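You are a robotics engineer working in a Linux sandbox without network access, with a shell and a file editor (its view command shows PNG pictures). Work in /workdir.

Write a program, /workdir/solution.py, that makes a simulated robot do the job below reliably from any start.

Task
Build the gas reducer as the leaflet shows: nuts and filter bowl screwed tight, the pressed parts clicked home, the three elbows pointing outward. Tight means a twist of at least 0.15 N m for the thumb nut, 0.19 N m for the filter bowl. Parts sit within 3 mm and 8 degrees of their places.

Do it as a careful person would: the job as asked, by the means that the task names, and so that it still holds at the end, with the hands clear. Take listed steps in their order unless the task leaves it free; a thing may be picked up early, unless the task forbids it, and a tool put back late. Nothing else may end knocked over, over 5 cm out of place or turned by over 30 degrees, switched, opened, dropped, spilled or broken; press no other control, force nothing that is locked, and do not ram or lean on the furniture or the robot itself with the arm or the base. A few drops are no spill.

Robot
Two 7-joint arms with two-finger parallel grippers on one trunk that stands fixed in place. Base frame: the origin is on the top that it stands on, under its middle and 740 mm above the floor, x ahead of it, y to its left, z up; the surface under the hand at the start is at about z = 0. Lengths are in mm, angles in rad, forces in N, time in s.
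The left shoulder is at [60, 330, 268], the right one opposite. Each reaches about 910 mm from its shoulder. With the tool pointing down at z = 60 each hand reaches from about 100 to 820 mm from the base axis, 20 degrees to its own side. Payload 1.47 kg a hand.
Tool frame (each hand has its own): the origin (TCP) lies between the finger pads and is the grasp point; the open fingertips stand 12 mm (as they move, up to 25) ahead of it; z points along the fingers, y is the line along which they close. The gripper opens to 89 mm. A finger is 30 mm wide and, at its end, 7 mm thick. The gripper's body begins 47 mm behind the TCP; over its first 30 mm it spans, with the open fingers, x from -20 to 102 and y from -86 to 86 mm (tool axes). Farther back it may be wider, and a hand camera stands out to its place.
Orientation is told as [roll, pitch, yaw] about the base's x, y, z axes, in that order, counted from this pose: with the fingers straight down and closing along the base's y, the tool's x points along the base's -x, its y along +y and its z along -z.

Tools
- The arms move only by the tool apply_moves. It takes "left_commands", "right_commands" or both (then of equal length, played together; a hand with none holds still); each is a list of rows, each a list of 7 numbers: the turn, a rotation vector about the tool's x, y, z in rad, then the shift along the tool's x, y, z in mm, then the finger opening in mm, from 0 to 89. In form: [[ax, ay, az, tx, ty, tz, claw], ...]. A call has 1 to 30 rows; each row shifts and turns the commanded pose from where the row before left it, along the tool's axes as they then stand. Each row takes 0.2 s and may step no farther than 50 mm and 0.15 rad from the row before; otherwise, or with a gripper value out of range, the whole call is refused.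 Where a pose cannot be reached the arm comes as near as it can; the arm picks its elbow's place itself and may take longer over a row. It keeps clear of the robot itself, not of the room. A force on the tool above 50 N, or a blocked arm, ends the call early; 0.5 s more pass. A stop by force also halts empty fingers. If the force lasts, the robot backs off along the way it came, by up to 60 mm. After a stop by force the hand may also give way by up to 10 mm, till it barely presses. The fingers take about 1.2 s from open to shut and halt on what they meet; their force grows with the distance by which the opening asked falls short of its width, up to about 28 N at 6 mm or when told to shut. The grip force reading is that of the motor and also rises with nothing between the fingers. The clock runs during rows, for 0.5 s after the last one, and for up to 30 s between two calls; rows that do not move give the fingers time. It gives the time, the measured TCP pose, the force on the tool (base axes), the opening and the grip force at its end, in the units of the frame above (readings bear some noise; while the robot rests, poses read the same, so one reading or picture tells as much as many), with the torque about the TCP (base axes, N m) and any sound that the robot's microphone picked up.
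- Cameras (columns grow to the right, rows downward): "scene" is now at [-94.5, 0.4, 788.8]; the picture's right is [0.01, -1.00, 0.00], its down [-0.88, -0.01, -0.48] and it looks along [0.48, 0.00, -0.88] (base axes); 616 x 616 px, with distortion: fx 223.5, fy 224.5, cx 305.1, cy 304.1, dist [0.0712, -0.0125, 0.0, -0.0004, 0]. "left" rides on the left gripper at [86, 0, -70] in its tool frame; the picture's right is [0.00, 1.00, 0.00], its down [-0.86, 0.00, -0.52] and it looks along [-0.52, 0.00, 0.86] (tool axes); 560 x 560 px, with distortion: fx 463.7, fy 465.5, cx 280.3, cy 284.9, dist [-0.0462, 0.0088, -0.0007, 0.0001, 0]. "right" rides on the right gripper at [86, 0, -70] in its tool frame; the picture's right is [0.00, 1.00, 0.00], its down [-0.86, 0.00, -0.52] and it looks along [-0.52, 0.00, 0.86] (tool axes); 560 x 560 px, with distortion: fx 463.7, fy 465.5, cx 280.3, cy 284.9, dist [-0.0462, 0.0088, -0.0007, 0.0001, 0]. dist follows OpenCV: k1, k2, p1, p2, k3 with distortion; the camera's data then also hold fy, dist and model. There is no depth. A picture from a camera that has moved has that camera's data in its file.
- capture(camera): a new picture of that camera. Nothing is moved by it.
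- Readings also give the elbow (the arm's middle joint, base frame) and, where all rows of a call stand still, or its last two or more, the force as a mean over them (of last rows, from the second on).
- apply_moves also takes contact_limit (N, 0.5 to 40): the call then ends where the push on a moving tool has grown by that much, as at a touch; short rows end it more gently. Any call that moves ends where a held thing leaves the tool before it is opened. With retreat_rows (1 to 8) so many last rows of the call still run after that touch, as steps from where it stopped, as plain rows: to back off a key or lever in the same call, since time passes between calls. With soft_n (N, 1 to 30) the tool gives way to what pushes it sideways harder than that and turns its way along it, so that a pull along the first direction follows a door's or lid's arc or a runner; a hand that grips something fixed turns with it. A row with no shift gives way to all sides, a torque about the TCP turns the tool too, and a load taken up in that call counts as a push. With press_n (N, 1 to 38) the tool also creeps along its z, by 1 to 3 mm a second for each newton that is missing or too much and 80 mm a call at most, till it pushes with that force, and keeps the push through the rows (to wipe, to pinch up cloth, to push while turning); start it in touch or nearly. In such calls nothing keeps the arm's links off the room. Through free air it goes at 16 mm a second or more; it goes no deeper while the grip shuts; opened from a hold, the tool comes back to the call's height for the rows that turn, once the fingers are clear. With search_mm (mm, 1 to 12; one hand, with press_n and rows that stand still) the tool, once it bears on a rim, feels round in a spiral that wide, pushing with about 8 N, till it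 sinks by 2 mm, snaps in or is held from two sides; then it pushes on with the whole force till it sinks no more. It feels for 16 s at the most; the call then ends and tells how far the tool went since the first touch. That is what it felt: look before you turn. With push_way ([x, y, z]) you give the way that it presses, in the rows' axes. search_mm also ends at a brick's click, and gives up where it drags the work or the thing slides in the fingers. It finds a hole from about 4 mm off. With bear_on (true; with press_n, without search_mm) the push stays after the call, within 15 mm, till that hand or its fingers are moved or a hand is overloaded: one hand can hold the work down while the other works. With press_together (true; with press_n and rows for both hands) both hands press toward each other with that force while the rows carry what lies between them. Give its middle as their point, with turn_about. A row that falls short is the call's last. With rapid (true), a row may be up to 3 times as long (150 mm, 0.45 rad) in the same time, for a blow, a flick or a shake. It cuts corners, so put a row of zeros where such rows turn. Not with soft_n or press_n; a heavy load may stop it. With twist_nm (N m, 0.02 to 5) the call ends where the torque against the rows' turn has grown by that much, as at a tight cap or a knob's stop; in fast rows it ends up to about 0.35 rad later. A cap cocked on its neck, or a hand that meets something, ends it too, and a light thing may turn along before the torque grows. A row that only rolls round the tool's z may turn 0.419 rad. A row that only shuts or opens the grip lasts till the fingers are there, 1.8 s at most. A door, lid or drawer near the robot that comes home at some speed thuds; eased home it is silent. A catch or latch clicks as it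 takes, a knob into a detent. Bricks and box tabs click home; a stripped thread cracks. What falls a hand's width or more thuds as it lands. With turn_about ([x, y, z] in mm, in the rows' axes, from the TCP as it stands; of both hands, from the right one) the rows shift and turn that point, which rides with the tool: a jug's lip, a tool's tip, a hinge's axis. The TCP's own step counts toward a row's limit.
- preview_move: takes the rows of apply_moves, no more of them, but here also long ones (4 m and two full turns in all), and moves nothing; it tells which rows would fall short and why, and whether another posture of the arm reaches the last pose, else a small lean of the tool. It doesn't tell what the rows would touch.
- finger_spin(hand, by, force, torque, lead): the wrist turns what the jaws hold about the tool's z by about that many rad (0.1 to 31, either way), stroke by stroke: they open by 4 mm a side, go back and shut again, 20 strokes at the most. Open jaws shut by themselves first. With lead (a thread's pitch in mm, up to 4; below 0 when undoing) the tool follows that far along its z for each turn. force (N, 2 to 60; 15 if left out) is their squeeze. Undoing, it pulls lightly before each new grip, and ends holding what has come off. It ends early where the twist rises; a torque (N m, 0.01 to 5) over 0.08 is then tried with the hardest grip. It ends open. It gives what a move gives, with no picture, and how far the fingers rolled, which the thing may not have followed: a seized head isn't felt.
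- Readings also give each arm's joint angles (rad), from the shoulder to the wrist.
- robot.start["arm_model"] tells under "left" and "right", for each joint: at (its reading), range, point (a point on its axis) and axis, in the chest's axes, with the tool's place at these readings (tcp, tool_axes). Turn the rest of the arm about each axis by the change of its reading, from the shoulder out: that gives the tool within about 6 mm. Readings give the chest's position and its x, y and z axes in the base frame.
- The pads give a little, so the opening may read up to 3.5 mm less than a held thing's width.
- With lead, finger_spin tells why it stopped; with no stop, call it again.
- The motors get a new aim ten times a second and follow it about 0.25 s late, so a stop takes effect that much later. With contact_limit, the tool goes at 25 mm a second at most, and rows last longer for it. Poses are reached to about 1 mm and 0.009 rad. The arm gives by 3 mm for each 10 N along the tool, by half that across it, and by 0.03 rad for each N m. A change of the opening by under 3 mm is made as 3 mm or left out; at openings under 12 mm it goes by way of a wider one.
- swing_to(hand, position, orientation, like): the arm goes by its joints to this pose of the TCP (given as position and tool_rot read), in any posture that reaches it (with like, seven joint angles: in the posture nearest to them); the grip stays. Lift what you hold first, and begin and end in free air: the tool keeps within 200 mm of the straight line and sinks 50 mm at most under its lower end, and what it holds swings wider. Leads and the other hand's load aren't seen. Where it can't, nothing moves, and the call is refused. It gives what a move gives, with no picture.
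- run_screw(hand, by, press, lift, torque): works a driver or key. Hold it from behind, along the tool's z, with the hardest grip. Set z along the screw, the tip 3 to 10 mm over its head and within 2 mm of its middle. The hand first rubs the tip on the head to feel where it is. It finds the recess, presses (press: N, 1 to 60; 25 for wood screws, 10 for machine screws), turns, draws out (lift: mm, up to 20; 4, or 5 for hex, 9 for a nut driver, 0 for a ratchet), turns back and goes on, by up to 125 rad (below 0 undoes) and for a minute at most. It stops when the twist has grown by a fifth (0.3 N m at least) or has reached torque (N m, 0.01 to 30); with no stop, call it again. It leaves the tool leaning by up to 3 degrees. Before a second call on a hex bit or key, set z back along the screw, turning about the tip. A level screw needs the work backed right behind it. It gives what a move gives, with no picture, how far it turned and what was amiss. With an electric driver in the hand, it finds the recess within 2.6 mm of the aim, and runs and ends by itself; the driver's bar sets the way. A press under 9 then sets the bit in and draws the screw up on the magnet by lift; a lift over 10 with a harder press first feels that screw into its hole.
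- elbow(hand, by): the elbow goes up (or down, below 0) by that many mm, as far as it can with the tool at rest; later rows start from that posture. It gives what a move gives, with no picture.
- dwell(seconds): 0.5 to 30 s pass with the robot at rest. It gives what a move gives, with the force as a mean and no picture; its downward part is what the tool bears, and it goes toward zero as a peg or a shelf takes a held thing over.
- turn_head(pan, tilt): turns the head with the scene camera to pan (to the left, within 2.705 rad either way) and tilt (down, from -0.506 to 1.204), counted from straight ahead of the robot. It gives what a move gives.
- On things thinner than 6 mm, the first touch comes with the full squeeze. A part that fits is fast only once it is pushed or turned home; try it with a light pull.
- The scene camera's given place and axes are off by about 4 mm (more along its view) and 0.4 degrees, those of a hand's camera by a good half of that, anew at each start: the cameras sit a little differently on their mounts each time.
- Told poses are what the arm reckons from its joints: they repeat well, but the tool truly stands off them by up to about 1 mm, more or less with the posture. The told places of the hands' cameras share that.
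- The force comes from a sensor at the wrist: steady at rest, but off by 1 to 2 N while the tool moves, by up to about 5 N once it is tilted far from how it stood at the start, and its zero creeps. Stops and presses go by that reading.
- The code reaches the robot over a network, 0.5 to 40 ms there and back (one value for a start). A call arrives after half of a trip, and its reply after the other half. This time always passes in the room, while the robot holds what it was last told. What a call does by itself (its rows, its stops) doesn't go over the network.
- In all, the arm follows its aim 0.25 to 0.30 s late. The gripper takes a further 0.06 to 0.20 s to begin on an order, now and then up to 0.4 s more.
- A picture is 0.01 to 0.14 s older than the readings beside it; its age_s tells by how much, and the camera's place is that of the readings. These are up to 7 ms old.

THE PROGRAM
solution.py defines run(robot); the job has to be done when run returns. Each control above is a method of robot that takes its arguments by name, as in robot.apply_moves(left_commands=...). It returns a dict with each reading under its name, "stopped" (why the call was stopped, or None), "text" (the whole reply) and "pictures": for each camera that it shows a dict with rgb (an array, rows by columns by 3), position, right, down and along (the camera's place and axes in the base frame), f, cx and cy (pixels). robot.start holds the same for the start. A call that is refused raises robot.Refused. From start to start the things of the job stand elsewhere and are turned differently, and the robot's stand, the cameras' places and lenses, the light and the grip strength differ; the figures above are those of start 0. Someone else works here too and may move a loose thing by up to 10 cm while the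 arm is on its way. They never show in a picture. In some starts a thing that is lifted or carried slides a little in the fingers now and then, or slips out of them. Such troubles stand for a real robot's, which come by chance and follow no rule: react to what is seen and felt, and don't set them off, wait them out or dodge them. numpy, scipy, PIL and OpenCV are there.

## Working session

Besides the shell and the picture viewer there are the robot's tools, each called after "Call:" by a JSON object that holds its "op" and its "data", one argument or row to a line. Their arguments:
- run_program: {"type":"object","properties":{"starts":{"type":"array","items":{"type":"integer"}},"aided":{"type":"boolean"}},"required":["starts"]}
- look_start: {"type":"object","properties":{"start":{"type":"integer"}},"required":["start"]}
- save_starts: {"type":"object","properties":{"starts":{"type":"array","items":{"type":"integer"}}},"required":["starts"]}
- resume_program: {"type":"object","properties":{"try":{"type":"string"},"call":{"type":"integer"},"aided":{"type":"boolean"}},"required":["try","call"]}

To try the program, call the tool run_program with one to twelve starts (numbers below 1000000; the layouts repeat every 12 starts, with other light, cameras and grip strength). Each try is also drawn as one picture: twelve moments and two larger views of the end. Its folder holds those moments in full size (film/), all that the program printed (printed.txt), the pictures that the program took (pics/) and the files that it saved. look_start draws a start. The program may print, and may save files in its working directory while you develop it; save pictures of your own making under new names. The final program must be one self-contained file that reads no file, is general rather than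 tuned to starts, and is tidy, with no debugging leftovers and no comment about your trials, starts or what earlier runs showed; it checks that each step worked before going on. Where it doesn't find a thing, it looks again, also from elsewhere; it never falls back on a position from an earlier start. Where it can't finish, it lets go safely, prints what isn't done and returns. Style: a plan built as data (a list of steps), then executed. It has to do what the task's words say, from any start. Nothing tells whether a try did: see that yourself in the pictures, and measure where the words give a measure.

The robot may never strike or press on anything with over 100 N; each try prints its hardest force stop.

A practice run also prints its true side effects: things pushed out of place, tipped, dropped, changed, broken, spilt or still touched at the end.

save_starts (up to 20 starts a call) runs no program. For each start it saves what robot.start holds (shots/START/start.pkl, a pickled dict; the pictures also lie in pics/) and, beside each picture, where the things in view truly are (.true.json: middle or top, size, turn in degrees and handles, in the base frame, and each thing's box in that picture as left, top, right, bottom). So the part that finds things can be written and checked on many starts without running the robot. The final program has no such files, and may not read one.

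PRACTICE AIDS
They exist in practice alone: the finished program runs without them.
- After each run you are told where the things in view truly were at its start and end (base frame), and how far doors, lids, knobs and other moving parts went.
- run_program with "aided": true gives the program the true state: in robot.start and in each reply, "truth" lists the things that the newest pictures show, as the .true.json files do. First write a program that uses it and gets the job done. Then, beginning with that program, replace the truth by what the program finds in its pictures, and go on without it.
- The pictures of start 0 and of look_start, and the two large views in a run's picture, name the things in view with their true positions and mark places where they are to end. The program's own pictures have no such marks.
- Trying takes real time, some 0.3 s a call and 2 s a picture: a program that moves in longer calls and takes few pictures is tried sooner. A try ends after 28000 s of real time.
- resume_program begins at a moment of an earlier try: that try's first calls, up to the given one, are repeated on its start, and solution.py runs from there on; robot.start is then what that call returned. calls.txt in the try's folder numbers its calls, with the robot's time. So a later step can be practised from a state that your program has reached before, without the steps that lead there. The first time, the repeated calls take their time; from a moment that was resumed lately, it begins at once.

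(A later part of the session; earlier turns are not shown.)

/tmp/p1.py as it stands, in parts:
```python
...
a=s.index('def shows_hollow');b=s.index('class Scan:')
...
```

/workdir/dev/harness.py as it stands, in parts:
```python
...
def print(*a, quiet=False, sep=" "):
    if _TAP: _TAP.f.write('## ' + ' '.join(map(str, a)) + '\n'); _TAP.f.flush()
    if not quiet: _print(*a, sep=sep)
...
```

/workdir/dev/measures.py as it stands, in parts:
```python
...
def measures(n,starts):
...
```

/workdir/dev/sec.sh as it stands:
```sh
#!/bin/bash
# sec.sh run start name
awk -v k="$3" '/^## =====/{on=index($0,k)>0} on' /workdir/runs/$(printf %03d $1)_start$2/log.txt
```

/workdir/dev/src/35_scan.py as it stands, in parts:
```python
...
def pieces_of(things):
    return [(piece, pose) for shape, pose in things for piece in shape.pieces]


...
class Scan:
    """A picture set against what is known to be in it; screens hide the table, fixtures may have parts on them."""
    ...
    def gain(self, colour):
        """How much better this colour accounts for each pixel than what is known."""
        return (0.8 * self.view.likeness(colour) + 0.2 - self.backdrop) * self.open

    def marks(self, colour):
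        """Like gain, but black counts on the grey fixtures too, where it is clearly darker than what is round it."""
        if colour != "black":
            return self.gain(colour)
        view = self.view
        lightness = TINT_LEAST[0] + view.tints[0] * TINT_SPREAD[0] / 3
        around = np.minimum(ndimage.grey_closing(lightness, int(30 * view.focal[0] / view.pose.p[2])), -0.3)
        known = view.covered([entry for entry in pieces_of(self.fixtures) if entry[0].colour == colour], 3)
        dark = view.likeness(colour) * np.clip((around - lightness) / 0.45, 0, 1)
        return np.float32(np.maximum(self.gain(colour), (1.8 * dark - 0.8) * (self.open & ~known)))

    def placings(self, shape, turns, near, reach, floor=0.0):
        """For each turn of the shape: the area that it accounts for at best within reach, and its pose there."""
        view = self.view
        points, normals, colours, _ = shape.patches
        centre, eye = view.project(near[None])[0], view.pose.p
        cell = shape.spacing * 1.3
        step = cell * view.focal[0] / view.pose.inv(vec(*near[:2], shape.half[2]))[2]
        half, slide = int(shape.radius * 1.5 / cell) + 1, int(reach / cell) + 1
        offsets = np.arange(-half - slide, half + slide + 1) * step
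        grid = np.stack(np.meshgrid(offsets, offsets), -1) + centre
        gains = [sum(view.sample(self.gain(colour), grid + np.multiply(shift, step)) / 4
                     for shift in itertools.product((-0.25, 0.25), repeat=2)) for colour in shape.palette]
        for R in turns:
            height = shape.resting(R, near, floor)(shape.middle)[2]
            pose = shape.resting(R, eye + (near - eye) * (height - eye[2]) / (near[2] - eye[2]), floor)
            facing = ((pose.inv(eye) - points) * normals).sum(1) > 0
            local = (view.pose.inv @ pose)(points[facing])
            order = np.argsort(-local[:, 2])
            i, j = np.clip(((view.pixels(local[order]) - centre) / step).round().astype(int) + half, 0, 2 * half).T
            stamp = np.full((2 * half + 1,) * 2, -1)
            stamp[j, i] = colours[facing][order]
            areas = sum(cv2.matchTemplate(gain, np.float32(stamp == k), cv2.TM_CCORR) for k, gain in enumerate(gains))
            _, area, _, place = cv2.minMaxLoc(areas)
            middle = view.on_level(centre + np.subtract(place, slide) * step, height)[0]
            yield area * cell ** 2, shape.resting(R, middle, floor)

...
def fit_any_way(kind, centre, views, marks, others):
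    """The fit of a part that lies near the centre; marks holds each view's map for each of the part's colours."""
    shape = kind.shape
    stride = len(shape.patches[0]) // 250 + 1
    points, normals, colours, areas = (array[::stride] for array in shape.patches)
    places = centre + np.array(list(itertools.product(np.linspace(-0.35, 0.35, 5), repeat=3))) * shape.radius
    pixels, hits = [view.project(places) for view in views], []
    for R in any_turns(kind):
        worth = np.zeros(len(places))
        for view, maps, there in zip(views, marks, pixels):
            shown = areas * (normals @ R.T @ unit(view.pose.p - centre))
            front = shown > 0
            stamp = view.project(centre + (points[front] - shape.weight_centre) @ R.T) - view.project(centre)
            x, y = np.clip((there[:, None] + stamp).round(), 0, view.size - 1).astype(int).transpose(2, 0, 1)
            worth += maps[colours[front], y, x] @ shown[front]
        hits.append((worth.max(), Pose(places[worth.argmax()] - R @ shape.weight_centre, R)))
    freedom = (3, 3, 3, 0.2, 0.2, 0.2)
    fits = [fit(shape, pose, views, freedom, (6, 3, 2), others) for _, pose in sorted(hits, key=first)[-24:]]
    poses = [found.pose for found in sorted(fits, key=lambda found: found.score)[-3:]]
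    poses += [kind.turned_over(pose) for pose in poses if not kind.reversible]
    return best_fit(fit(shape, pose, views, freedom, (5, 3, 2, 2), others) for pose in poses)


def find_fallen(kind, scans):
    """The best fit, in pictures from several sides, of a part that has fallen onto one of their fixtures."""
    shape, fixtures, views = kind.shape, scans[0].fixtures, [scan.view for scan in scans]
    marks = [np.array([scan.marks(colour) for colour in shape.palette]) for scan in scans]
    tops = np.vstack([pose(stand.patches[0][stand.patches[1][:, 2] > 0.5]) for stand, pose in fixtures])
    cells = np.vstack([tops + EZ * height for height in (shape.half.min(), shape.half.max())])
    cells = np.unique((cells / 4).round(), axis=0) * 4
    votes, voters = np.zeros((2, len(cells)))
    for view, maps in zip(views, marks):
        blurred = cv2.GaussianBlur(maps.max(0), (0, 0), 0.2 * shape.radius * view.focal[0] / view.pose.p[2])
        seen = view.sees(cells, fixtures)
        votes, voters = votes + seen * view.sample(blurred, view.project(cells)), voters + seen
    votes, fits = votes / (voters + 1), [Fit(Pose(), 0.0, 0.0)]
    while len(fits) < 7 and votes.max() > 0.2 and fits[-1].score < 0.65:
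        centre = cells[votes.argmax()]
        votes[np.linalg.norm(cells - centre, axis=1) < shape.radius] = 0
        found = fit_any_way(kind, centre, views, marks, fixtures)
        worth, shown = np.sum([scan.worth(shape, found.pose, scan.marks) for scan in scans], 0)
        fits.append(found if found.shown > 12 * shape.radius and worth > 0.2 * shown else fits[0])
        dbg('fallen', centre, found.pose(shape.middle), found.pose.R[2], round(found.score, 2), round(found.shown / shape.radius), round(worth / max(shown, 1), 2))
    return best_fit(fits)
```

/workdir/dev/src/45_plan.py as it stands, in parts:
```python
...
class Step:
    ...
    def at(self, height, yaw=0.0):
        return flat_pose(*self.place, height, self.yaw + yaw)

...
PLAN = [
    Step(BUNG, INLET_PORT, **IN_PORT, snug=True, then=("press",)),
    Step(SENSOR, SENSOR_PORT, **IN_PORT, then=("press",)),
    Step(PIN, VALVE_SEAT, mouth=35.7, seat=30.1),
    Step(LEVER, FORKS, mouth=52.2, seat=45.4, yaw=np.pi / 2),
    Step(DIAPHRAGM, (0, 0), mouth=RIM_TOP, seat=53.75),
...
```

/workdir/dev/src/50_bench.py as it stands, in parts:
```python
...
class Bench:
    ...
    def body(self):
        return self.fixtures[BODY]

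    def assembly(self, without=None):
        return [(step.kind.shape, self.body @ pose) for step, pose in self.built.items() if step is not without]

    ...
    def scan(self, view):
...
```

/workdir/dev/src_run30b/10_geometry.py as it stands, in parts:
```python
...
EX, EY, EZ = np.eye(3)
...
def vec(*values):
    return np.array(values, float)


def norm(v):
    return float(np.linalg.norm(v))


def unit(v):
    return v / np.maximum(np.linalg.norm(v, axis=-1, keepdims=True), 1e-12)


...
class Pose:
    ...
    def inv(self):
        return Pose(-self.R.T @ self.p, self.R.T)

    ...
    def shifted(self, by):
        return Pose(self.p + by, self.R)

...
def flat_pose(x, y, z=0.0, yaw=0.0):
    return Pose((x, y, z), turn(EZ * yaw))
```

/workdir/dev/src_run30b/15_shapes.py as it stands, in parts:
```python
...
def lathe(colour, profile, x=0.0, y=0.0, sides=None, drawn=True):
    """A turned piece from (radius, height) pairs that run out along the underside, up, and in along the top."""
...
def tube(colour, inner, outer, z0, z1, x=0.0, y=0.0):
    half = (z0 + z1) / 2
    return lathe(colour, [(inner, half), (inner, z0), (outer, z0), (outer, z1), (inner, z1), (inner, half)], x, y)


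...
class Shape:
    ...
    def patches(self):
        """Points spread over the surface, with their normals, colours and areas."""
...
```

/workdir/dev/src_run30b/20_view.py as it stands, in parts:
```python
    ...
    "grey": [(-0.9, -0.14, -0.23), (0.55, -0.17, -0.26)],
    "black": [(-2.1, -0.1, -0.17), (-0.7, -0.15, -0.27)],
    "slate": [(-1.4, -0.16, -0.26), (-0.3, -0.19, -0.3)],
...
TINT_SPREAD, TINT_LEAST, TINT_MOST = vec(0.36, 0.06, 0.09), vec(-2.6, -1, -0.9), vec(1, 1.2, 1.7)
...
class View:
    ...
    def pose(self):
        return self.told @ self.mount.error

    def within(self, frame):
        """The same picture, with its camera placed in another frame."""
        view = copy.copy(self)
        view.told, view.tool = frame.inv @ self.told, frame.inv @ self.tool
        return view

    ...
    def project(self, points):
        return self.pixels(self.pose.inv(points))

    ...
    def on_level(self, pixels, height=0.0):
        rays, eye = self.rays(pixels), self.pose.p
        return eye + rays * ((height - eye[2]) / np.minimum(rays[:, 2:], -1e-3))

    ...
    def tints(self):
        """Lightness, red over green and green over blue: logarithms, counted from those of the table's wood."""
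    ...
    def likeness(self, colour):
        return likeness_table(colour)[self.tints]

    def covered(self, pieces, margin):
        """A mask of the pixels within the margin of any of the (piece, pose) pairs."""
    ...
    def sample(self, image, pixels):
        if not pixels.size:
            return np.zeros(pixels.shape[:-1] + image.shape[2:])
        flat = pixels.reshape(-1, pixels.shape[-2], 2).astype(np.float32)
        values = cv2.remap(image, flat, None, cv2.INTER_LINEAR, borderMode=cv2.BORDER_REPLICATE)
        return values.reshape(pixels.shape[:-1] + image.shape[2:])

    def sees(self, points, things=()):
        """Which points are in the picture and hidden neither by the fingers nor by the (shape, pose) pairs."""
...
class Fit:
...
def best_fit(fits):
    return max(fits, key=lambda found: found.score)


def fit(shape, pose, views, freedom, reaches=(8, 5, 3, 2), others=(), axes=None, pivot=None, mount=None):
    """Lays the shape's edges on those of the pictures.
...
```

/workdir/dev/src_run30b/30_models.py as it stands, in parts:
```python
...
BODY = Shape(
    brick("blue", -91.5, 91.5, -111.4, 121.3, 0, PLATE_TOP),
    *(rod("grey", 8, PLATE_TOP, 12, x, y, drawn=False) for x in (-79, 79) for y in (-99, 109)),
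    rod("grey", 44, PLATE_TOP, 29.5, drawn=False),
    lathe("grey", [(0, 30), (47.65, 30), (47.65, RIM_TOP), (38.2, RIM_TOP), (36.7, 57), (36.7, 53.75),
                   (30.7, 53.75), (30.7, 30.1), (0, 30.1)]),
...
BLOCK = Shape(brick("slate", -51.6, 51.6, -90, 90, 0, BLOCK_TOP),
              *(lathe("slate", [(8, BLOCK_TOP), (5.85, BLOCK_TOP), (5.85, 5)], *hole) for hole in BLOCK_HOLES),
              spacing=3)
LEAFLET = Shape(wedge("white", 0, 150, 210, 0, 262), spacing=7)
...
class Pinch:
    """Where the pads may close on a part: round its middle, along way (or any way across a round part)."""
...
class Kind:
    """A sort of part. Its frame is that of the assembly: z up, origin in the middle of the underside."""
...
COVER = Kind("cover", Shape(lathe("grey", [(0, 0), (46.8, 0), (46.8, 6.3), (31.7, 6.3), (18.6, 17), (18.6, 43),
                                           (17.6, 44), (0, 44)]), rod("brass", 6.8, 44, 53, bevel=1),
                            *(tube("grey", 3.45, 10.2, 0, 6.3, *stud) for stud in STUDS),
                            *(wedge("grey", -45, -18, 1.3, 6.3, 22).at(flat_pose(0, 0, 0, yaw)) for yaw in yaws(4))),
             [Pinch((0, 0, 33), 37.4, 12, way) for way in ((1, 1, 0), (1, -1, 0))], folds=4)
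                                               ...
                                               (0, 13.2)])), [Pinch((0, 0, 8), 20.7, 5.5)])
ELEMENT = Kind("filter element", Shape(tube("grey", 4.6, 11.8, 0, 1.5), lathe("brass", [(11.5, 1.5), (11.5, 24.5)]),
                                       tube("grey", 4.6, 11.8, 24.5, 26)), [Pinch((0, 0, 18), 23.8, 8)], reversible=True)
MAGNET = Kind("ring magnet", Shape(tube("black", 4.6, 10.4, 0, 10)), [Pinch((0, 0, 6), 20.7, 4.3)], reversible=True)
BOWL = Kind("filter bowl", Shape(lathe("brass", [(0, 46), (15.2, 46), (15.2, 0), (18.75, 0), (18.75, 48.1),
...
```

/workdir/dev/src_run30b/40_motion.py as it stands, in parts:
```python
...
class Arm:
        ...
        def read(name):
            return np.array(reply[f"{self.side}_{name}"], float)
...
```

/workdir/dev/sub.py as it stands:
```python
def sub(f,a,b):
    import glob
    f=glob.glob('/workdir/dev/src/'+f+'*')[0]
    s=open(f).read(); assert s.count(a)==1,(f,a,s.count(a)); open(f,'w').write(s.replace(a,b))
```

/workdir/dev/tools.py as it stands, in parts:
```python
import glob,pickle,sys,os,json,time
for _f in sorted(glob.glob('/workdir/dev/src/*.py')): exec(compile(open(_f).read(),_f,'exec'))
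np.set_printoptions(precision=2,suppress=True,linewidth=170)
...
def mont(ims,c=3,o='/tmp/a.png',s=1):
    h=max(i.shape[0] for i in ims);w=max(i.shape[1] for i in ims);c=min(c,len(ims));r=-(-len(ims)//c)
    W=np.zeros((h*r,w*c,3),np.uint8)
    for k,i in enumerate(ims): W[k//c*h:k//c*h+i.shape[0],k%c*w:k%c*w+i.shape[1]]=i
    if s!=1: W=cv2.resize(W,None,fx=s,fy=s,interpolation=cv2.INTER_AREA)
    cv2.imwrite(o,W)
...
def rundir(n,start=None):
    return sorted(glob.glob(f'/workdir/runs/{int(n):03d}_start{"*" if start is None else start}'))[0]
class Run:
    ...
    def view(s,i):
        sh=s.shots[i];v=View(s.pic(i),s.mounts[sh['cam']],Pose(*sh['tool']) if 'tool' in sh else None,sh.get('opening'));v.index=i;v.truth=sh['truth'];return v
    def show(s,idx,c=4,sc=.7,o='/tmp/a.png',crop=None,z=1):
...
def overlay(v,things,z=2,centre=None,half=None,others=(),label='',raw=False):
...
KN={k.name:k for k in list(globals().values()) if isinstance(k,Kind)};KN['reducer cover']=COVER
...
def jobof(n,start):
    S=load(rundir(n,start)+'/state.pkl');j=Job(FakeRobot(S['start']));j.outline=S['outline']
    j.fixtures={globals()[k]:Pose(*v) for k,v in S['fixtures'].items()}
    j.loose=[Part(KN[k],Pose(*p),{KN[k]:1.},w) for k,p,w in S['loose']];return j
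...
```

```bash
cd /workdir && cat > /tmp/t.py <<'EOF'
exec(open('/workdir/dev/tools.py').read()); exec(open('/workdir/dev/measures.py').read())
def colour(v,shape,pose,others):
    points, normals, colours, areas = shape.patches
    areas = areas * (unit(pose.inv(v.pose.p) - points) * normals).sum(1)
    shown = areas > 0
    shown[shown] = v.sees(pose(points[shown]), [(shape, pose), *others])
    px=v.project(pose(points[shown]))
    g=sum(v.sample(v.likeness(n),px)*(colours[shown]==k) for k,n in enumerate(shape.palette))
    return g@areas[shown]/max(areas[shown].sum(),1)
res={}
for n,ss in ((30,[48,50,51,52,54,55,56,57,58,69]),(31,range(10))):
  for s in ss:
    r=Run(n,s)
    for i in (3,6,8,9,10): r.view(i).tints
    for m in measures(n,[s]):
        if m['k']>18 or (n==31 and s in (0,1,4,5,6,7,8,9) and m['k']>{0:8,1:8,4:8,5:5,6:2,7:13,8:9,9:3}[s]): continue
        st=PLAN[m['k']]; v=r.view(m['shot']).within(m['body'])
        c=colour(v,st.kind.shape,st.at(st.seat,m['yaw']/57.3).shifted(m['off']),[(BODY,Pose())]+[(d.kind.shape,d.at(d.seat)) for d in PLAN[:m['k']]])
        res.setdefault(st.kind.name,[]).append((m['score'],round(c,2),n,s))
for k,v in res.items():
    ok=[x for x in v if x[0]>=.45]; bad=[x for x in v if x[0]<.45]
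    print(k,len(ok),'score',' '.join(f'{x[0]}/{x[1]}({x[3]})' for x in sorted(ok)[:4]),'| col',sorted(float(x[1]) for x in ok)[:4],'| bad',' '.join(f'{x[0]}/{x[1]}' for x in sorted(bad)[-4:]))
EOF
python3 /tmp/t.py
```

```text
inlet bung 23 score 0.55/0.55(7) 0.61/0.04(0) 0.63/0.04(50) 0.67/0.16(54) | col [0.02, 0.03, 0.04, 0.04] | bad 
temperature sensor 40 score 0.67/0.58(55) 0.68/0.46(52) 0.68/0.57(48) 0.68/0.57(0) | col [0.46, 0.46, 0.47, 0.48] | bad 0.24/0.08 0.27/0.02 0.31/0.04
valve pin 20 score 0.45/0.43(9) 0.45/0.77(9) 0.75/0.73(57) 0.75/0.77(8) | col [0.43, 0.7, 0.71, 0.72] | bad 0.4/0.4
valve lever 18 score 0.62/0.8(51) 0.67/0.86(5) 0.72/0.91(1) 0.73/0.86(54) | col [0.79, 0.8, 0.82, 0.85] | bad 0.21/0.32 0.25/0.36 0.26/0.25
diaphragm 18 score 0.72/0.89(52) 0.72/0.93(58) 0.73/0.83(4) 0.74/0.86(50) | col [0.83, 0.85, 0.86, 0.86] | bad 
main spring 17 score 0.72/0.79(7) 0.75/0.8(48) 0.77/0.83(55) 0.8/0.66(2) | col [0.66, 0.67, 0.73, 0.75] | bad 0.16/0.0 0.27/0.0 0.28/0.0
spring seat 17 score 0.69/0.71(57) 0.76/0.76(51) 0.77/0.74(8) 0.8/0.78(56) | col [0.71, 0.74, 0.74, 0.75] | bad 
cover 17 score 0.63/0.98(58) 0.64/0.98(52) 0.66/0.96(55) 0.66/0.97(57) | col [0.96, 0.97, 0.97, 0.98] | bad 
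thumb nut 106 score 0.69/0.76(58) 0.73/0.78(58) 0.79/0.67(2) 0.79/0.73(52) | col [0.34, 0.39, 0.5, 0.52] | bad 0.3/0.56 0.31/0.52 0.34/0.35 0.39/0.66
adjuster cap 24 score 0.7/0.87(51) 0.73/0.84(51) 0.73/0.9(52) 0.74/0.87(57) | col [0.7, 0.8, 0.81, 0.82] | bad 
filter element 11 score 0.71/0.76(2) 0.72/0.57(55) 0.72/0.69(50) 0.74/0.56(3) | col [0.48, 0.55, 0.56, 0.56] | bad 0.34/0.62 0.34/0.62 0.41/0.43 0.41/0.43
ring magnet 11 score 0.64/0.93(56) 0.68/0.9(2) 0.68/0.93(54) 0.68/0.97(57) | col [0.88, 0.88, 0.9, 0.93] | bad 0.22/0.3 0.31/0.21 0.32/0.16
filter bowl 22 score 0.81/0.57(57) 0.82/0.61(52) 0.83/0.62(58) 0.85/0.56(54) | col [0.56, 0.56, 0.56, 0.56] | bad 
gas elbow 36 score 0.55/0.66(54) 0.62/0.72(54) 0.62/0.73(58) 0.64/0.71(2) | col [0.59, 0.62, 0.62, 0.63] | bad 0.2/0.08 0.2/0.15 0.29/0.01
water elbow 66 score 0.61/0.97(52) 0.61/0.98(51) 0.62/0.9(48) 0.63/0.75(55) | col [0.68, 0.73, 0.74, 0.74] | bad 
```

```bash
cd /workdir && for s in 0 1 3 4 7; do grep -B1 "^## stand" runs/031_start$s/log.txt | grep -E "capture|stand" | sed "s/.*camera':'\(.\).*/\1/; s/## stand//" | head -16 | tr '\n' ' '; echo; done; dev/sec.sh 31 6 "valve pin" | grep -E "^## (INJ|fallen|valve|flip|move|there|width|between)" | cut -c1-120 | uniq | sed 's/^## //; s/ tries.*//' | tr '\n' '|' | cut -c1-2500; grep -n -B14 "finds no way" runs/031_start6/log.txt | cut -c1-220
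```

```text
l  [ 0.14  0.16 -0.29] 0.79 l  [0.08 0.58 0.04] 0.83 l  [-0.    0.03  0.1 ] 0.82 r  [ 0.12  0.26 -0.07] 0.78 r  [-0.25  0.25  0.04] 0.73 r  [-0.46  0.04  0.17] 0.78 r  [-0.26 -0.17 -0.12] 0.79 l  [-0.09 -0.09  0.04] 0.84 
l  [-0.5  -0.06  0.17] 0.82 l  [-0.36 -0.01  0.13] 0.86 r  [-0.32  0.46  0.62] 0.83 r  [-0.59  0.8   0.62] 0.85 r  [-0.76 -0.45 -0.17] 0.79 r  [-0.23 -0.3  -0.12] 0.84 l  [-0.41 -0.35  0.29] 0.83 l  [-0.45 -0.23  0.26] 0.87 
r  [ 0.68  0.19 -0.18] 0.85 l  [ 1.08  0.09 -0.17] 0.82 l  [0.86 0.54 0.28] 0.82 l  [0.78 0.43 0.24] 0.82 l  [ 1.08  1.01 -0.17] 0.87 l  [1.41 1.02 0.51] 0.81 l  [ 0.98  0.88 -0.74] 0.73 r  [ 0.76 -0.21  0.57] 0.79 
l  [-0.48 -0.47  0.16] 0.83 l  [-0.49 -0.23 -0.03] 0.86 l  [-0.65 -0.33  0.09] 0.83 r  [ 0.25 -0.13  0.04] 0.82 r  [-0.29  0.32  0.21] 0.79 l  [-0.58  0.18  0.17] 0.87 r  [0.23 0.3  0.1 ] 0.82 r  [-0.17  0.26 -0.07] 0.84 
r  [ 0.47 -0.94 -0.04] 0.85 l  [ 1.23 -0.54 -0.35] 0.83 l  [ 1.02 -0.89 -0.15] 0.85 l  [ 0.79 -0.8  -0.22] 0.84 l  [ 0.81 -0.63 -0.19] 0.84 r  [ 0.5  -0.86 -0.33] 0.84 r  [ 1.01 -0.53 -0.07] 0.84 r  [ 0.44 -0.55  0.05] 0.86 
move left yaw 1.57 tilt 0.0 open 25.7 to [346.  17.  30.] yaw 1.56|there [ 0.06 -0.61  0.  ] 0.89 0.81|there [-0.23  0.15  0.  ] 0.81 0.78|between [345.21 266.54   7.26] up [0. 0. 1.] off [ 0.02 -0.04 -0.11]|width 0.2|INJECT valve pin pick 4 4 [ -3. 261.  97.]|valve pin: slip|move right yaw -0.09 tilt -0.6 open 25.7 to [ 165. -100.   12.] yaw -0.52|there [ 0.84 -0.11  0.  ] 0.79 0.73|flip 0.79 0.71|there [-0.86 -0.11  0.  ] 0.83 0.51|between [381.22 265.87   6.5 ] up [-1.   -0.01 -0.04] off [-0.09  0.05  0.2 ]|width 0.2|move left yaw 1.57 tilt 0.0 open 25.7 to [346.  17.  30.] yaw 1.56|there [-0.46 -2.07  0.  ] 0.44 0.53|flip 0.44 0.42|there [-0.23 -1.22  0.  ] 0.39 0.43|between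 [163.22 -84.87   7.05] up [-0. -0.  1.] off [ 0.05 -0.39 -0.21]|width -11.7|valve pin: the fingers did not close on the valve pin as they should|move right yaw -1.51 tilt -0.6 open 25.7 to [ 480. -170.   12.] yaw -2.09|there [-0.89 -1.12  0.  ] 0.8 0.71|flip 0.72 0.64|there [-0.5  -0.78  0.  ] 0.73 0.35|between [164.61 -85.36   5.9 ] up [-1.   -0.   -0.04] off [0.19 0.28 0.27]|width 0.2|there [0.22 0.45 0.  ] 0.71 0.69|move right yaw -1.57 tilt 0.0 open 25.7 to [346.  17.  30.] yaw -1.58|there [0.54 1.87 0.  ] 0.4 0.53|flip 0.29 0.31|there [-0.25 -0.58  0.  ] 0.16 0.37|valve pin: the valve pin is no longer where it was|move right yaw -3.67 tilt 0.0 open 25.7 to [346.  17.  30.] yaw -1.58|there [0.41 0.52 0.  ] 0.65 0.86|flip 0.57 0.52|there [-0.17  0.43  0.  ] 0.6 0.79|between [ 492.99 -167.99    7.28] up [0. 0. 1.] off [0.05 0.18 0.39]|width -11.7|valve pin: the fingers did not close on the valve pin as they should|there [-1.21 -0.53  0.  ] 0.66 0.66|there [0.21 0.79 0.  ] 0.71 0.67|there [-0.51 -0.09  0.  ] 0.68 0.69|move left yaw 1.05 tilt 0.0 open 25.7 to [346.  17.  30.] yaw 1.56|there [-0.4  -1.62  0.  ] 0.37 0.49|flip 0.36 0.35|there [0.17 0.63 0.  ] 0.22 0.32|valve pin: the valve pin is no longer where it was|there [-0.94  0.61  0.  ] 0.62 0.73|there [-0.75  0.32  0.  ] 0.75 0.55|there [-1.29  0.51  0.  ] 0.56 0.67|there [-1.09  0.32  0.  ] 0.77 0.66|there [0.03 0.22 0.  ] 0.58 0.77|there [-0.8   0.42  0.  ] 0.76 0.7|there [-1.81  0.77  0.  ] 0.66 0.59|valve pin: no grip was found for the valve pin|
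1541-1024 tNone capture {'camera':'right'} -> #201 
1542-## there [-0.98 -0.19  0.  ] 0.69 0.83
1543-1025 t2286.5 apply_moves {'right':(1,[-0.02,-0.0,0.01,-8.34,-0.24,4.94],34.1)} -> [162.4,98.8,80.5] [-0.005,0.955,-1.826] [0.4,0.5,1.5] [-0.2,0.05,0.01] 33.7 0.1 q[0.3,0.9,1.1,2.8,0.4,-1.2,-0.8] stops so far: 1, the
1544-1026 t2289.7 apply_moves {'right':(5,[0.0,0.0,0.0,-40.62,-0.0,29.05],34.1),'contact_limit':6} -> [161.7,99.0,31.1] [-0.004,0.955,-1.826] [0.3,0.8,1.5] [-0.22,0.05,0.0] 33.7 0.1 q[0.4,1.1,0.9,2.7,0.2,-1.4,-0.8] stops
1545-1027 tNone capture {'camera':'right'} -> #202 
1546-## flip 0.74 0.42
1547-## there [-0.23  0.38  0.  ] 0.71 0.76
1548-## between [164.66 111.26   8.97] up [-1.   -0.   -0.02] off [-0.17 -0.2   0.7 ]
1549-1028 t2292.7 apply_moves {'right':(3,[0.0,0.0,0.0,0.0,0.0,0.0],12.100000000000001)} -> [161.7,99.1,30.8] [-0.002,0.951,-1.824] [0.5,0.7,1.5] [-0.2,0.05,0.02] 18.4 16.5 q[0.4,1.1,0.9,2.7,0.2,-1.4,-0.8] stops so far: 
1550-## width -1.7
1551-1029 t2294.0 apply_moves {'right':(4,[-0.01,-0.0,0.0,52.65,0.09,-37.43],12.100000000000001)} -> [161.5,98.9,95.5] [-0.002,0.951,-1.833] [0.3,0.6,1.4] [-0.22,0.05,0.0] 18.4 16.3 q[0.3,0.8,1.2,2.8,0.4,-1.2,-0.8] stops
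1552-1030 t2295.7 apply_moves {'right':(3,[0.0,0.0,0.0,0.0,-0.0,0.0],12.100000000000001),'contact_limit':8} -> [161.8,99.0,95.4] [-0.002,0.953,-1.833] [0.5,0.6,1.2] [-0.21,0.07,0.02] 18.4 17.3 q[0.3,0.8,1.2,2.8,0.4,-1.2,
1553-1031 t2299.0 apply_moves {'right':(4,[0.0,0.0,0.0,45.98,-0.3,-21.62],12.100000000000001),'contact_limit':8} -> [163.7,108.1,146.1] [-0.002,0.953,-1.834] [0.4,0.5,1.2] [-0.19,0.06,0.02] 18.4 16.6 q[0.1,0.6,1.5,2.8,0.
1554-1032 t2302.7 apply_moves {'right':(4,[0.0,0.0,0.0,40.6,-0.05,-29.19],12.100000000000001),'contact_limit':8} -> [163.8,107.9,195.6] [-0.002,0.953,-1.834] [0.2,0.7,1.4] [-0.24,0.05,-0.01] 18.4 16.5 q[-0.1,0.7,1.8,2.8,
1555:## thumb nut: the right arm finds no way to its side
```

```bash
cd /workdir && sed -n 690,800p runs/031_start6/log.txt | grep -E "contact_limit|capture|seen" | sed 's/apply_moves//; s/stops so far.*N |//; s/q\[.*\] //; s/tNone capture//' | cut -c1-200 | tail -22; cat > /tmp/t.py <<'EOF'
exec(open('/workdir/dev/tools.py').read())
r=Run(31,6); r.show([91,92,101,103,104,105],3,.75)
print([ (t['name'],t['centre']) for t in r.shots[104]['truth']])
EOF
python3 /tmp/t.py
```

```text
501  {'camera':'left'} -> #96 
503 t1031.5  {'left':(4,[-0.0,-0.0,-0.0,-0.18,-0.03,61.84],0.0),'contact_limit':4} -> [494.9,-107.7,27.9] [-0.002,0.002,1.178] [0.6,-0.2,0.5] [0.02,0.09,0.01] 0.0 22.6 
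504 t1034.5  {'left':(4,[0.0,0.0,0.0,50.0,-0.0,0.1],0.0),'contact_limit':6} -> [475.7,-153.4,27.8] [-0.004,0.004,1.178] [0.2,-0.3,0.4] [0.04,0.04,0.01] 0.0 22.9 
509  {'camera':'left'} -> #97 
## seen main spring[ 388. -185.]1 thumb nut[ 429. -228.]1 thumb nut[ 419. -285.]1? valve pin[ 473. -178.]-0
512  {'camera':'left'} -> #98 
514 t1055.7  {'left':(4,[0.0,-0.0,-0.0,-0.33,0.34,62.04],0.0),'contact_limit':4} -> [466.2,-192.2,28.4] [-0.002,0.0,2.751] [-0.5,-0.5,3.0] [0.05,0.02,0.02] 0.0 17.9 
515 t1057.2  {'left':(4,[0.0,0.0,0.0,0.11,-50.0,0.1],0.0),'contact_limit':6} -> [471.5,-177.9,28.1] [-0.002,0.0,2.751] [0.8,-0.4,1.6] [0.03,0.07,0.0] 0.0 18.8 stopped in row 1 (left hand): the force o
522  {'camera':'right'} -> #99 
## seen main spring[ 387. -187.]1? thumb nut[ 429. -229.]1 water elbow[ 388. -374.]0 water elbow[ 350. -293.]0 thumb nut[ 522. -306.]1 thumb nut[ 419. -286.]1 valve pin[ 477. -167.]-0 adjuster cap[ 52
525  {'camera':'right'} -> #100 
## seen main spring[ 387. -187.]1 thumb nut[ 428. -229.]1 valve pin[ 478. -166.]-0 adjuster cap[ 520. -360.]1?
528  {'camera':'right'} -> #101 
530 t1090.8  {'right':(4,[0.0,-0.0,-0.0,0.76,0.09,63.04],0.0),'contact_limit':4} -> [496.9,-166.1,27.8] [0.003,0.002,-1.571] [1.6,0.0,2.5] [0.03,-0.01,-0.02] 0.0 22.6 
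531 t1092.2  {'right':(4,[0.0,0.0,0.0,-0.01,-50.0,-0.15],0.0),'contact_limit':6} -> [484.3,-165.2,27.8] [0.0,0.0,-1.571] [-0.2,0.0,0.9] [0.01,-0.03,-0.01] 0.0 22.4 stopped in row 1 (right hand): the f
538  {'camera':'left'} -> #102 
## seen main spring[ 387. -186.]1 thumb nut[ 428. -228.]1 thumb nut[ 418. -285.]1? valve pin[ 468. -170.]-0
543  {'camera':'right'} -> #103 
## seen main spring[ 387. -187.]1 thumb nut[ 429. -229.]1 thumb nut[ 419. -286.]1? valve pin[ 469. -171.]-0
546  {'camera':'right'} -> #104 
548 t1130.8  {'right':(4,[0.0,-0.0,0.0,-1.12,-0.25,62.34],0.0),'contact_limit':4} -> [460.9,-185.9,28.1] [-0.005,-0.005,2.749] [0.0,-0.2,0.4] [0.04,-0.01,-0.01] 0.0 0.1  stopped in row 4 (right hand):
549 t1132.3  {'right':(4,[0.0,0.0,0.0,0.01,-50.0,0.25],0.0),'contact_limit':6} -> [466.8,-173.7,28.7] [-0.005,-0.005,2.747] [-0.2,0.0,0.0] [0.01,-0.05,-0.02] 0.0 0.0  stopped in row 1 (right hand): th
[('valve pin', [468.0, -171.0, 6.0]), ('valve lever', [97.0, 220.0, 4.0]), ('diaphragm', [142.0, 127.0, 11.0]), ('main spring', [386.0, -187.0, 15.0]), ('spring seat', [33.0, 189.0, 7.0]), ('reducer cover', [328.0, 413.0, 27.0]), ('filter element', [357.0, 218.0, 13.0]), ('ring magnet', [522.0, 264.0, 5.0]), ('thumb nut', [428.0, -229.0, 7.0]), ('thumb nut', [521.0, -306.0, 7.0]), ('thumb nut', [418.0, -286.0, 7.0]), ('thumb nut', [134.0, -1.0, 7.0]), ('adjuster cap', [519.0, -362.0, 7.0]), ('filter bowl', [475.0, 117.0, 19.0]), ('water elbow', [385.0, -364.0, 9.0]), ('water elbow', [351.0, -292.0, 9.0])]
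```

View /tmp/a.png

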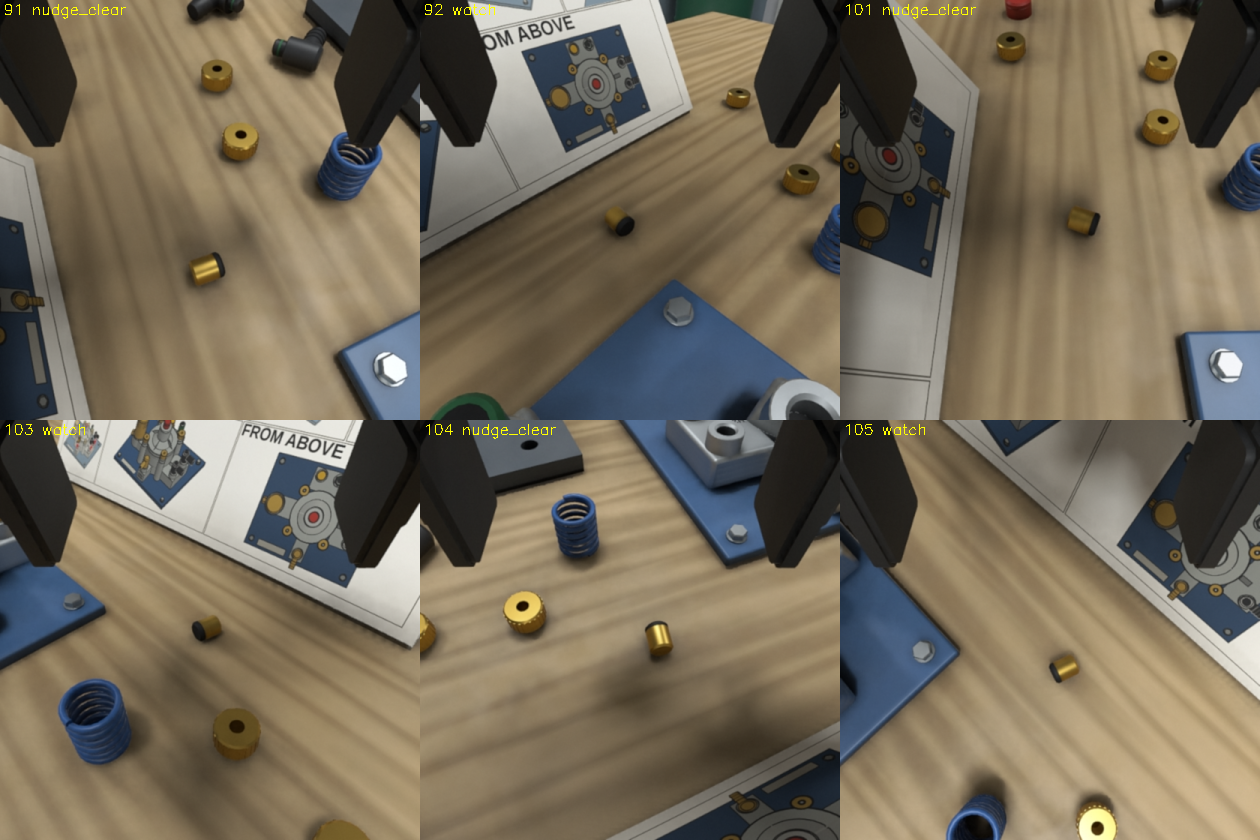

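```bash
cd /workdir && cat > /tmp/ed.py <<'EOF'
exec(open('/workdir/dev/sub.py').read())
import re
def cut(f,a,b,new):
    import glob
    f=glob.glob('/workdir/dev/src/'+f+'*')[0]; s=open(f).read(); assert s.count(a)==1,(a,s.count(a)); i=s.index(a); j=s.index(b,i) if b else len(s); open(f,'w').write(s[:i]+new+s[j:])
open('/workdir/dev/sub.py','a').write('''
def cut(f,a,b,new):
    import glob
    f=glob.glob('/workdir/dev/src/'+f+'*')[0]; s=open(f).read(); assert s.count(a)==1,(a,s.count(a)); i=s.index(a); j=s.index(b,i) if b else len(s); open(f,'w').write(s[:i]+new+s[j:])
''')
sub('20','''    "black": [''','''    "steel": [(-1.1, 0.02, 0.03), (0, 0, 0), (0.55, -0.17, -0.26), (-0.9, -0.14, -0.23)],  # may mirror the wood
    "black": [''')
cut('30','ELEMENT = Kind(','MAGNET = ','''ELEMENT = Kind("filter element", Shape(tube("steel", 4.6, 11.8, 0, 1.5), lathe("brass", [(11.5, 1.5), (11.5, 24.5)]),
                                       tube("steel", 4.6, 11.8, 24.5, 26)), [Pinch((0, 0, 18), 23.8, 8)], reversible=True)
''')
cut('35','    def marks(self, colour):','    def placings','''    def marks(self, colour):
        """Like gain, but grey counts on the coloured fixtures too, and a dark colour wherever it stands out."""
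        view = self.view
        known = view.covered([entry for entry in pieces_of(self.fixtures) if entry[0].colour == colour], 3)
        if colour in ("black", "blue"):
            lightness = TINT_LEAST[0] + view.tints[0] * TINT_SPREAD[0] / 3
            around = np.minimum(ndimage.grey_closing(lightness, int(30 * view.focal[0] / view.pose.p[2])), -0.3)
            strange = np.clip((around - lightness) / 0.45, 0, 1) * (~known | (colour == "blue"))
        else:
            strange = ~known * (1 - view.likeness("slate"))
        return np.float32(np.maximum(self.gain(colour), (1.8 * view.likeness(colour) * strange - 0.8
                                                         - view.likeness("wood")) * self.open))

''')
cut('35','def find_fallen(kind, scans):',None,'''def perches(shape, fixtures, centre, reach):
    """Where within reach of the centre the shape's middle may be when it lies on the table or on a fixture."""
    steps = np.arange(-reach, reach, 4)
    tops = [np.array(list(itertools.product(steps + centre[0], steps + centre[1], [0])))]
    tops = np.vstack(tops + [pose(stand.patches[0][stand.patches[1][:, 2] > 0.5]) for stand, pose in fixtures])
    tops = tops[np.linalg.norm((tops - centre)[:, :2], axis=1) < reach]
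    cells = np.vstack([tops + EZ * height for height in (shape.half.min(), shape.half.max())])
    return np.unique((cells / 4).round(), axis=0) * 4


def find_fallen(kind, scans, cells):
    """The best fit, in pictures from several sides, of a part that lies in any way at one of the cells."""
    shape, fixtures, views = kind.shape, scans[0].fixtures, [scan.view for scan in scans]
    marks = [np.array([scan.marks(colour) for colour in shape.palette]) for scan in scans]
    votes, voters = np.zeros((2, len(cells)))
    for view, maps in zip(views, marks):
        blurred = cv2.GaussianBlur(maps.max(0), (0, 0), 0.2 * shape.radius * view.focal[0] / view.pose.p[2])
        seen = view.sees(cells, fixtures)
        votes, voters = votes + seen * view.sample(blurred, view.project(cells)), voters + seen
    votes, fits = votes / (voters + 1), [Fit(Pose(), 0.0, 0.0)]
    while len(fits) < 7 and votes.max(initial=0) > 0.2 and fits[-1].score < 0.68:
        centre = cells[votes.argmax()]
        votes[np.linalg.norm(cells - centre, axis=1) < min(shape.radius, 25)] = 0
        found = fit_any_way(kind, centre, views, marks, fixtures)
        worth, shown = np.mean([scan.worth(shape, found.pose, scan.marks) for scan in scans], 0)
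        fits.append(found if shown > 0.05 * shape.patches[3].sum() and worth > 0.2 * shown else fits[0])
        dbg('fallen', centre, found.pose(shape.middle), found.pose.R[2], round(found.score, 2), round(shown / shape.patches[3].sum(), 3), round(worth / max(shown, 1), 2))
    return best_fit(fits)


''')
sub('35','''    freedom = (3, 3, 3, 0.2, 0.2, 0.2)
    fits = [fit(shape, pose, views, freedom, (6, 3, 2), others) for _, pose in sorted(hits, key=first)[-24:]]
''','''    freedom = np.repeat((shape.radius / 5, 0.2), 3)
    reaches = [reach for reach in (20, 11, 6, 3, 2) if reach < max(7, 0.4 * shape.radius)]
    fits = [fit(shape, pose, views, freedom, reaches, others) for _, pose in sorted(hits, key=first)[-24:]]
''')
EOF
python3 /tmp/ed.py
cat > dev/hunts.py <<'EOF'
"""Offline hunts on the pictures of run 31."""
exec(open('/workdir/dev/tools.py').read()); import re
def dbg(*a): print('    ',*a[1:])
def huntsets(n,s):
    out=[];cur=[];name=None;done=[];failed=False
    for l in open(rundir(n,s)+'/log.txt'):
        if l.startswith('## ====='): name=l[9:].strip()
        if l.startswith('## body'):
            v=list(map(float,re.findall(r'-?\d+\.?\d*(?:e[-+]\d+)?',l)))
            if v[4]>.35 and v[5]>400: body=flat_pose(*v[:4])
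        if '-> #' in l: shot=int(l.split('-> #')[1].split()[0])
        if l.startswith('## stand'):
            if cur and shot!=cur[-1]+1: cur=[]
            cur.append(shot)
            if len(cur)==4: out.append((name,cur,body)); cur=[]
    return out
def hunt(n,s,name,k,nb,skip=(),kind=None):
    r=Run(n,s); j=jobof(n,s); kind=KN[kind or name]
    for i in (3,6,8,9,10): r.view(i).tints
    H=[h for h in huntsets(n,s) if h[0]==name and norm((r.view(h[1][0]).on_level(vec(280,285),120)[0]-h[2].p)[:2])<20]
    _,shots,j.fixtures[BODY]=H[k]; j.built={d:d.at(d.seat) for i,d in enumerate(PLAN[:nb]) if i not in skip}
    t=time.time(); scans=[Scan(r.view(i),j.outline,[(LEAFLET,j.fixtures[LEAFLET])],[(BODY,j.body),(BLOCK,j.fixtures[BLOCK])]+j.assembly()) for i in shots]
    f=find_fallen(kind,scans,perches(kind.shape,scans[0].fixtures,j.body.p,150 if kind is COVER else 110))
    print(s,kind.name,shots,'->',f.pose(kind.shape.middle),f.pose.R[2],round(f.score,2),f'{time.time()-t:.0f}s',flush=True)
    return j,f,scans
if sys.argv[0].endswith('hunts.py'):
    hunt(31,5,'main spring',0,5); hunt(31,5,'cover',0,5); hunt(31,5,'ring magnet',0,14,range(5,13)); hunt(31,0,'thumb nut',0,8); hunt(31,3,'thumb nut',0,9); hunt(31,9,'thumb nut',0,11); hunt(31,9,'valve lever',0,2); hunt(31,4,'filter element',0,13,range(8,12))
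EOF
python3 dev/hunts.py
```

```text
     [408. 144.  12.] [416.05 149.23  18.32] [-1.   -0.01  0.01] 0.6 0.157 0.43
     [424. 152.  20.] [417.96 147.64  23.57] [-0.99 -0.01  0.1 ] 0.64 0.158 0.38
     [412. 164.  12.] [421.03 158.29  15.07] [-0.98  0.02  0.17] 0.68 0.163 0.36
5 main spring [59, 60, 61, 62] -> [421.03 158.29  15.07] [-0.98  0.02  0.17] 0.68 6s
     [408. 220.  32.] [402.7  200.8   60.61] [-0.35  0.14  0.93] 0.32 0.214 0.1
     [440. 180.  28.] [426.56 178.8   70.59] [-0.44  0.57  0.69] 0.26 0.171 0.08
     [404. 212.  56.] [406.93 193.98  57.5 ] [-0.1   0.41  0.91] 0.26 0.209 0.12
     [328.  44.  32.] [360.04  33.01  26.96] [-0.93  0.14  0.34] 0.33 0.073 -0.13
5 cover [231, 232, 233, 234] -> [ 0.   0.  26.5] [0. 0. 1.] 0.0 45s
     [368.  20.  36.] [368.99  20.77  31.46] [-1.    0.03 -0.02] 0.53 0.106 0.42
     [324.  20.  40.] [323.34  21.76  43.93] [-1.    0.02  0.07] 0.52 0.18 -0.12
     [272. 100.  36.] [272.99 100.57  31.41] [-1.    0.01 -0.09] 0.56 0.084 0.54
     [416.  84.  72.] [415.67  86.31  68.57] [-0.93  0.02  0.36] 0.41 0.169 -0.18
     [392. 120.  40.] [395.83 117.79  44.34] [-1.   -0.01 -0.05] 0.43 0.137 0.04
     [396. 108.  36.] [395.48 112.77  41.25] [-1.    0.    0.08] 0.34 0.113 0.09
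5 ring magnet [415, 416, 417, 418] -> [272.99 100.57  31.41] [-1.    0.01 -0.09] 0.56 11s
     [400.  16.  40.] [398.29  14.21  40.1 ] [-1.   -0.02 -0.02] 0.77 0.124 0.48
0 thumb nut [96, 97, 98, 99] -> [398.29  14.21  40.1 ] [-1.   -0.02 -0.02] 0.77 3s
     [312.  84.  68.] [308.98  85.81  60.28] [-0.99 -0.01 -0.15] 0.32 0.122 0.69
     [320.  68.  68.] [315.82  68.79  62.12] [-0.87  0.09  0.48] 0.2 0.139 0.64
     [316.  76.  76.] [318.86  72.11  72.91] [-0.99  0.06 -0.09] 0.2 0.175 0.68
     [308.  92.  76.] [308.05  88.79  69.45] [-0.93 -0.06  0.37] 0.24 0.171 0.6
     [304. 108.  68.] [307.44 111.58  66.63] [-0.95  0.03  0.3 ] 0.29 0.159 0.56
     [320.  36.  40.] [317.81  41.01  36.48] [-0.87 -0.    0.49] 0.52 0.184 0.47
3 thumb nut [132, 133, 134, 135] -> [317.81  41.01  36.48] [-0.87 -0.    0.49] 0.52 16s
     [340.  32.  36.] [337.24  38.15  35.53] [-0.82  0.08  0.57] 0.55 0.186 0.6
     [332.  40.  40.] [337.63  39.43  38.28] [-0.05 -0.04 -1.  ] 0.64 0.178 0.65
     [308. 112.  68.] [306.15 110.85  64.4 ] [-0.97  0.04  0.25] 0.34 0.163 0.34
     [344.  44.  40.] [337.15  38.7   36.34] [-0.74  0.12  0.66] 0.55 0.188 0.6
     [308.  92.  76.] [308.24  88.06  68.17] [-0.95 -0.04  0.32] 0.3 0.17 0.32
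     [312.  80.  72.] [311.16  81.12  67.07] [-0.92  0.11  0.37] 0.27 0.173 0.28
9 thumb nut [192, 193, 194, 195] -> [337.63  39.43  38.28] [-0.05 -0.04 -1.  ] 0.64 17s
     [356. 100.  32.] [346.01 102.11  42.04] [ 0.17 -0.9  -0.39] 0.79 0.222 0.65
9 valve lever [43, 44, 45, 46] -> [346.01 102.11  42.04] [ 0.17 -0.9  -0.39] 0.79 5s
     [404. 200.  40.] [396.23 199.42  34.39] [-0.89  0.03  0.46] 0.45 0.085 0.27
     [316. 172.  72.] [311.59 165.46  60.84] [-0.61  0.04  0.79] 0.35 0.134 0.41
     [332. 164.  72.] [326.91 161.07  66.17] [-0.8   0.01  0.6 ] 0.25 0.177 0.37
     [308. 188.  72.] [315.83 188.95  69.14] [-0.57  0.01  0.82] 0.25 0.126 0.33
     [324. 144.  40.] [323.74 147.71  31.14] [-0.93  0.05  0.37] 0.36 0.112 0.34
     [344. 128.  40.] [344.38 124.67  33.98] [-0.78  0.08  0.63] 0.23 0.162 0.45
4 filter element [272, 273, 274, 275] -> [396.23 199.42  34.39] [-0.89  0.03  0.46] 0.45 15s
```

```bash
cd /workdir && cat > /tmp/t.py <<'EOF'
exec(open('/workdir/dev/hunts.py').read())
find_fallen=lambda *a: Fit(Pose(),0,0)
ims=[]
for a,col,c,h in (((31,5,'cover',0,5),'grey',(409,217,35),140),((31,3,'thumb nut',0,9),'brass',(318,61,40),70),((31,9,'thumb nut',0,11),'brass',(337,50,40),70)):
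    j,f,sc=hunt(*a)
    for s in sc: ims.append(overlay(s.view,[],140/h,vec(*c),h))
    v=copy.copy(sc[0].view); v.rgb=np.uint8(np.clip(sc[0].marks(col)*127+128,0,255))[...,None].repeat(3,2); ims.append(overlay(v,[],140/h,vec(*c),h))
mont(ims,5)
EOF
python3 /tmp/t.py >/dev/null
```

```text
(no output)
```

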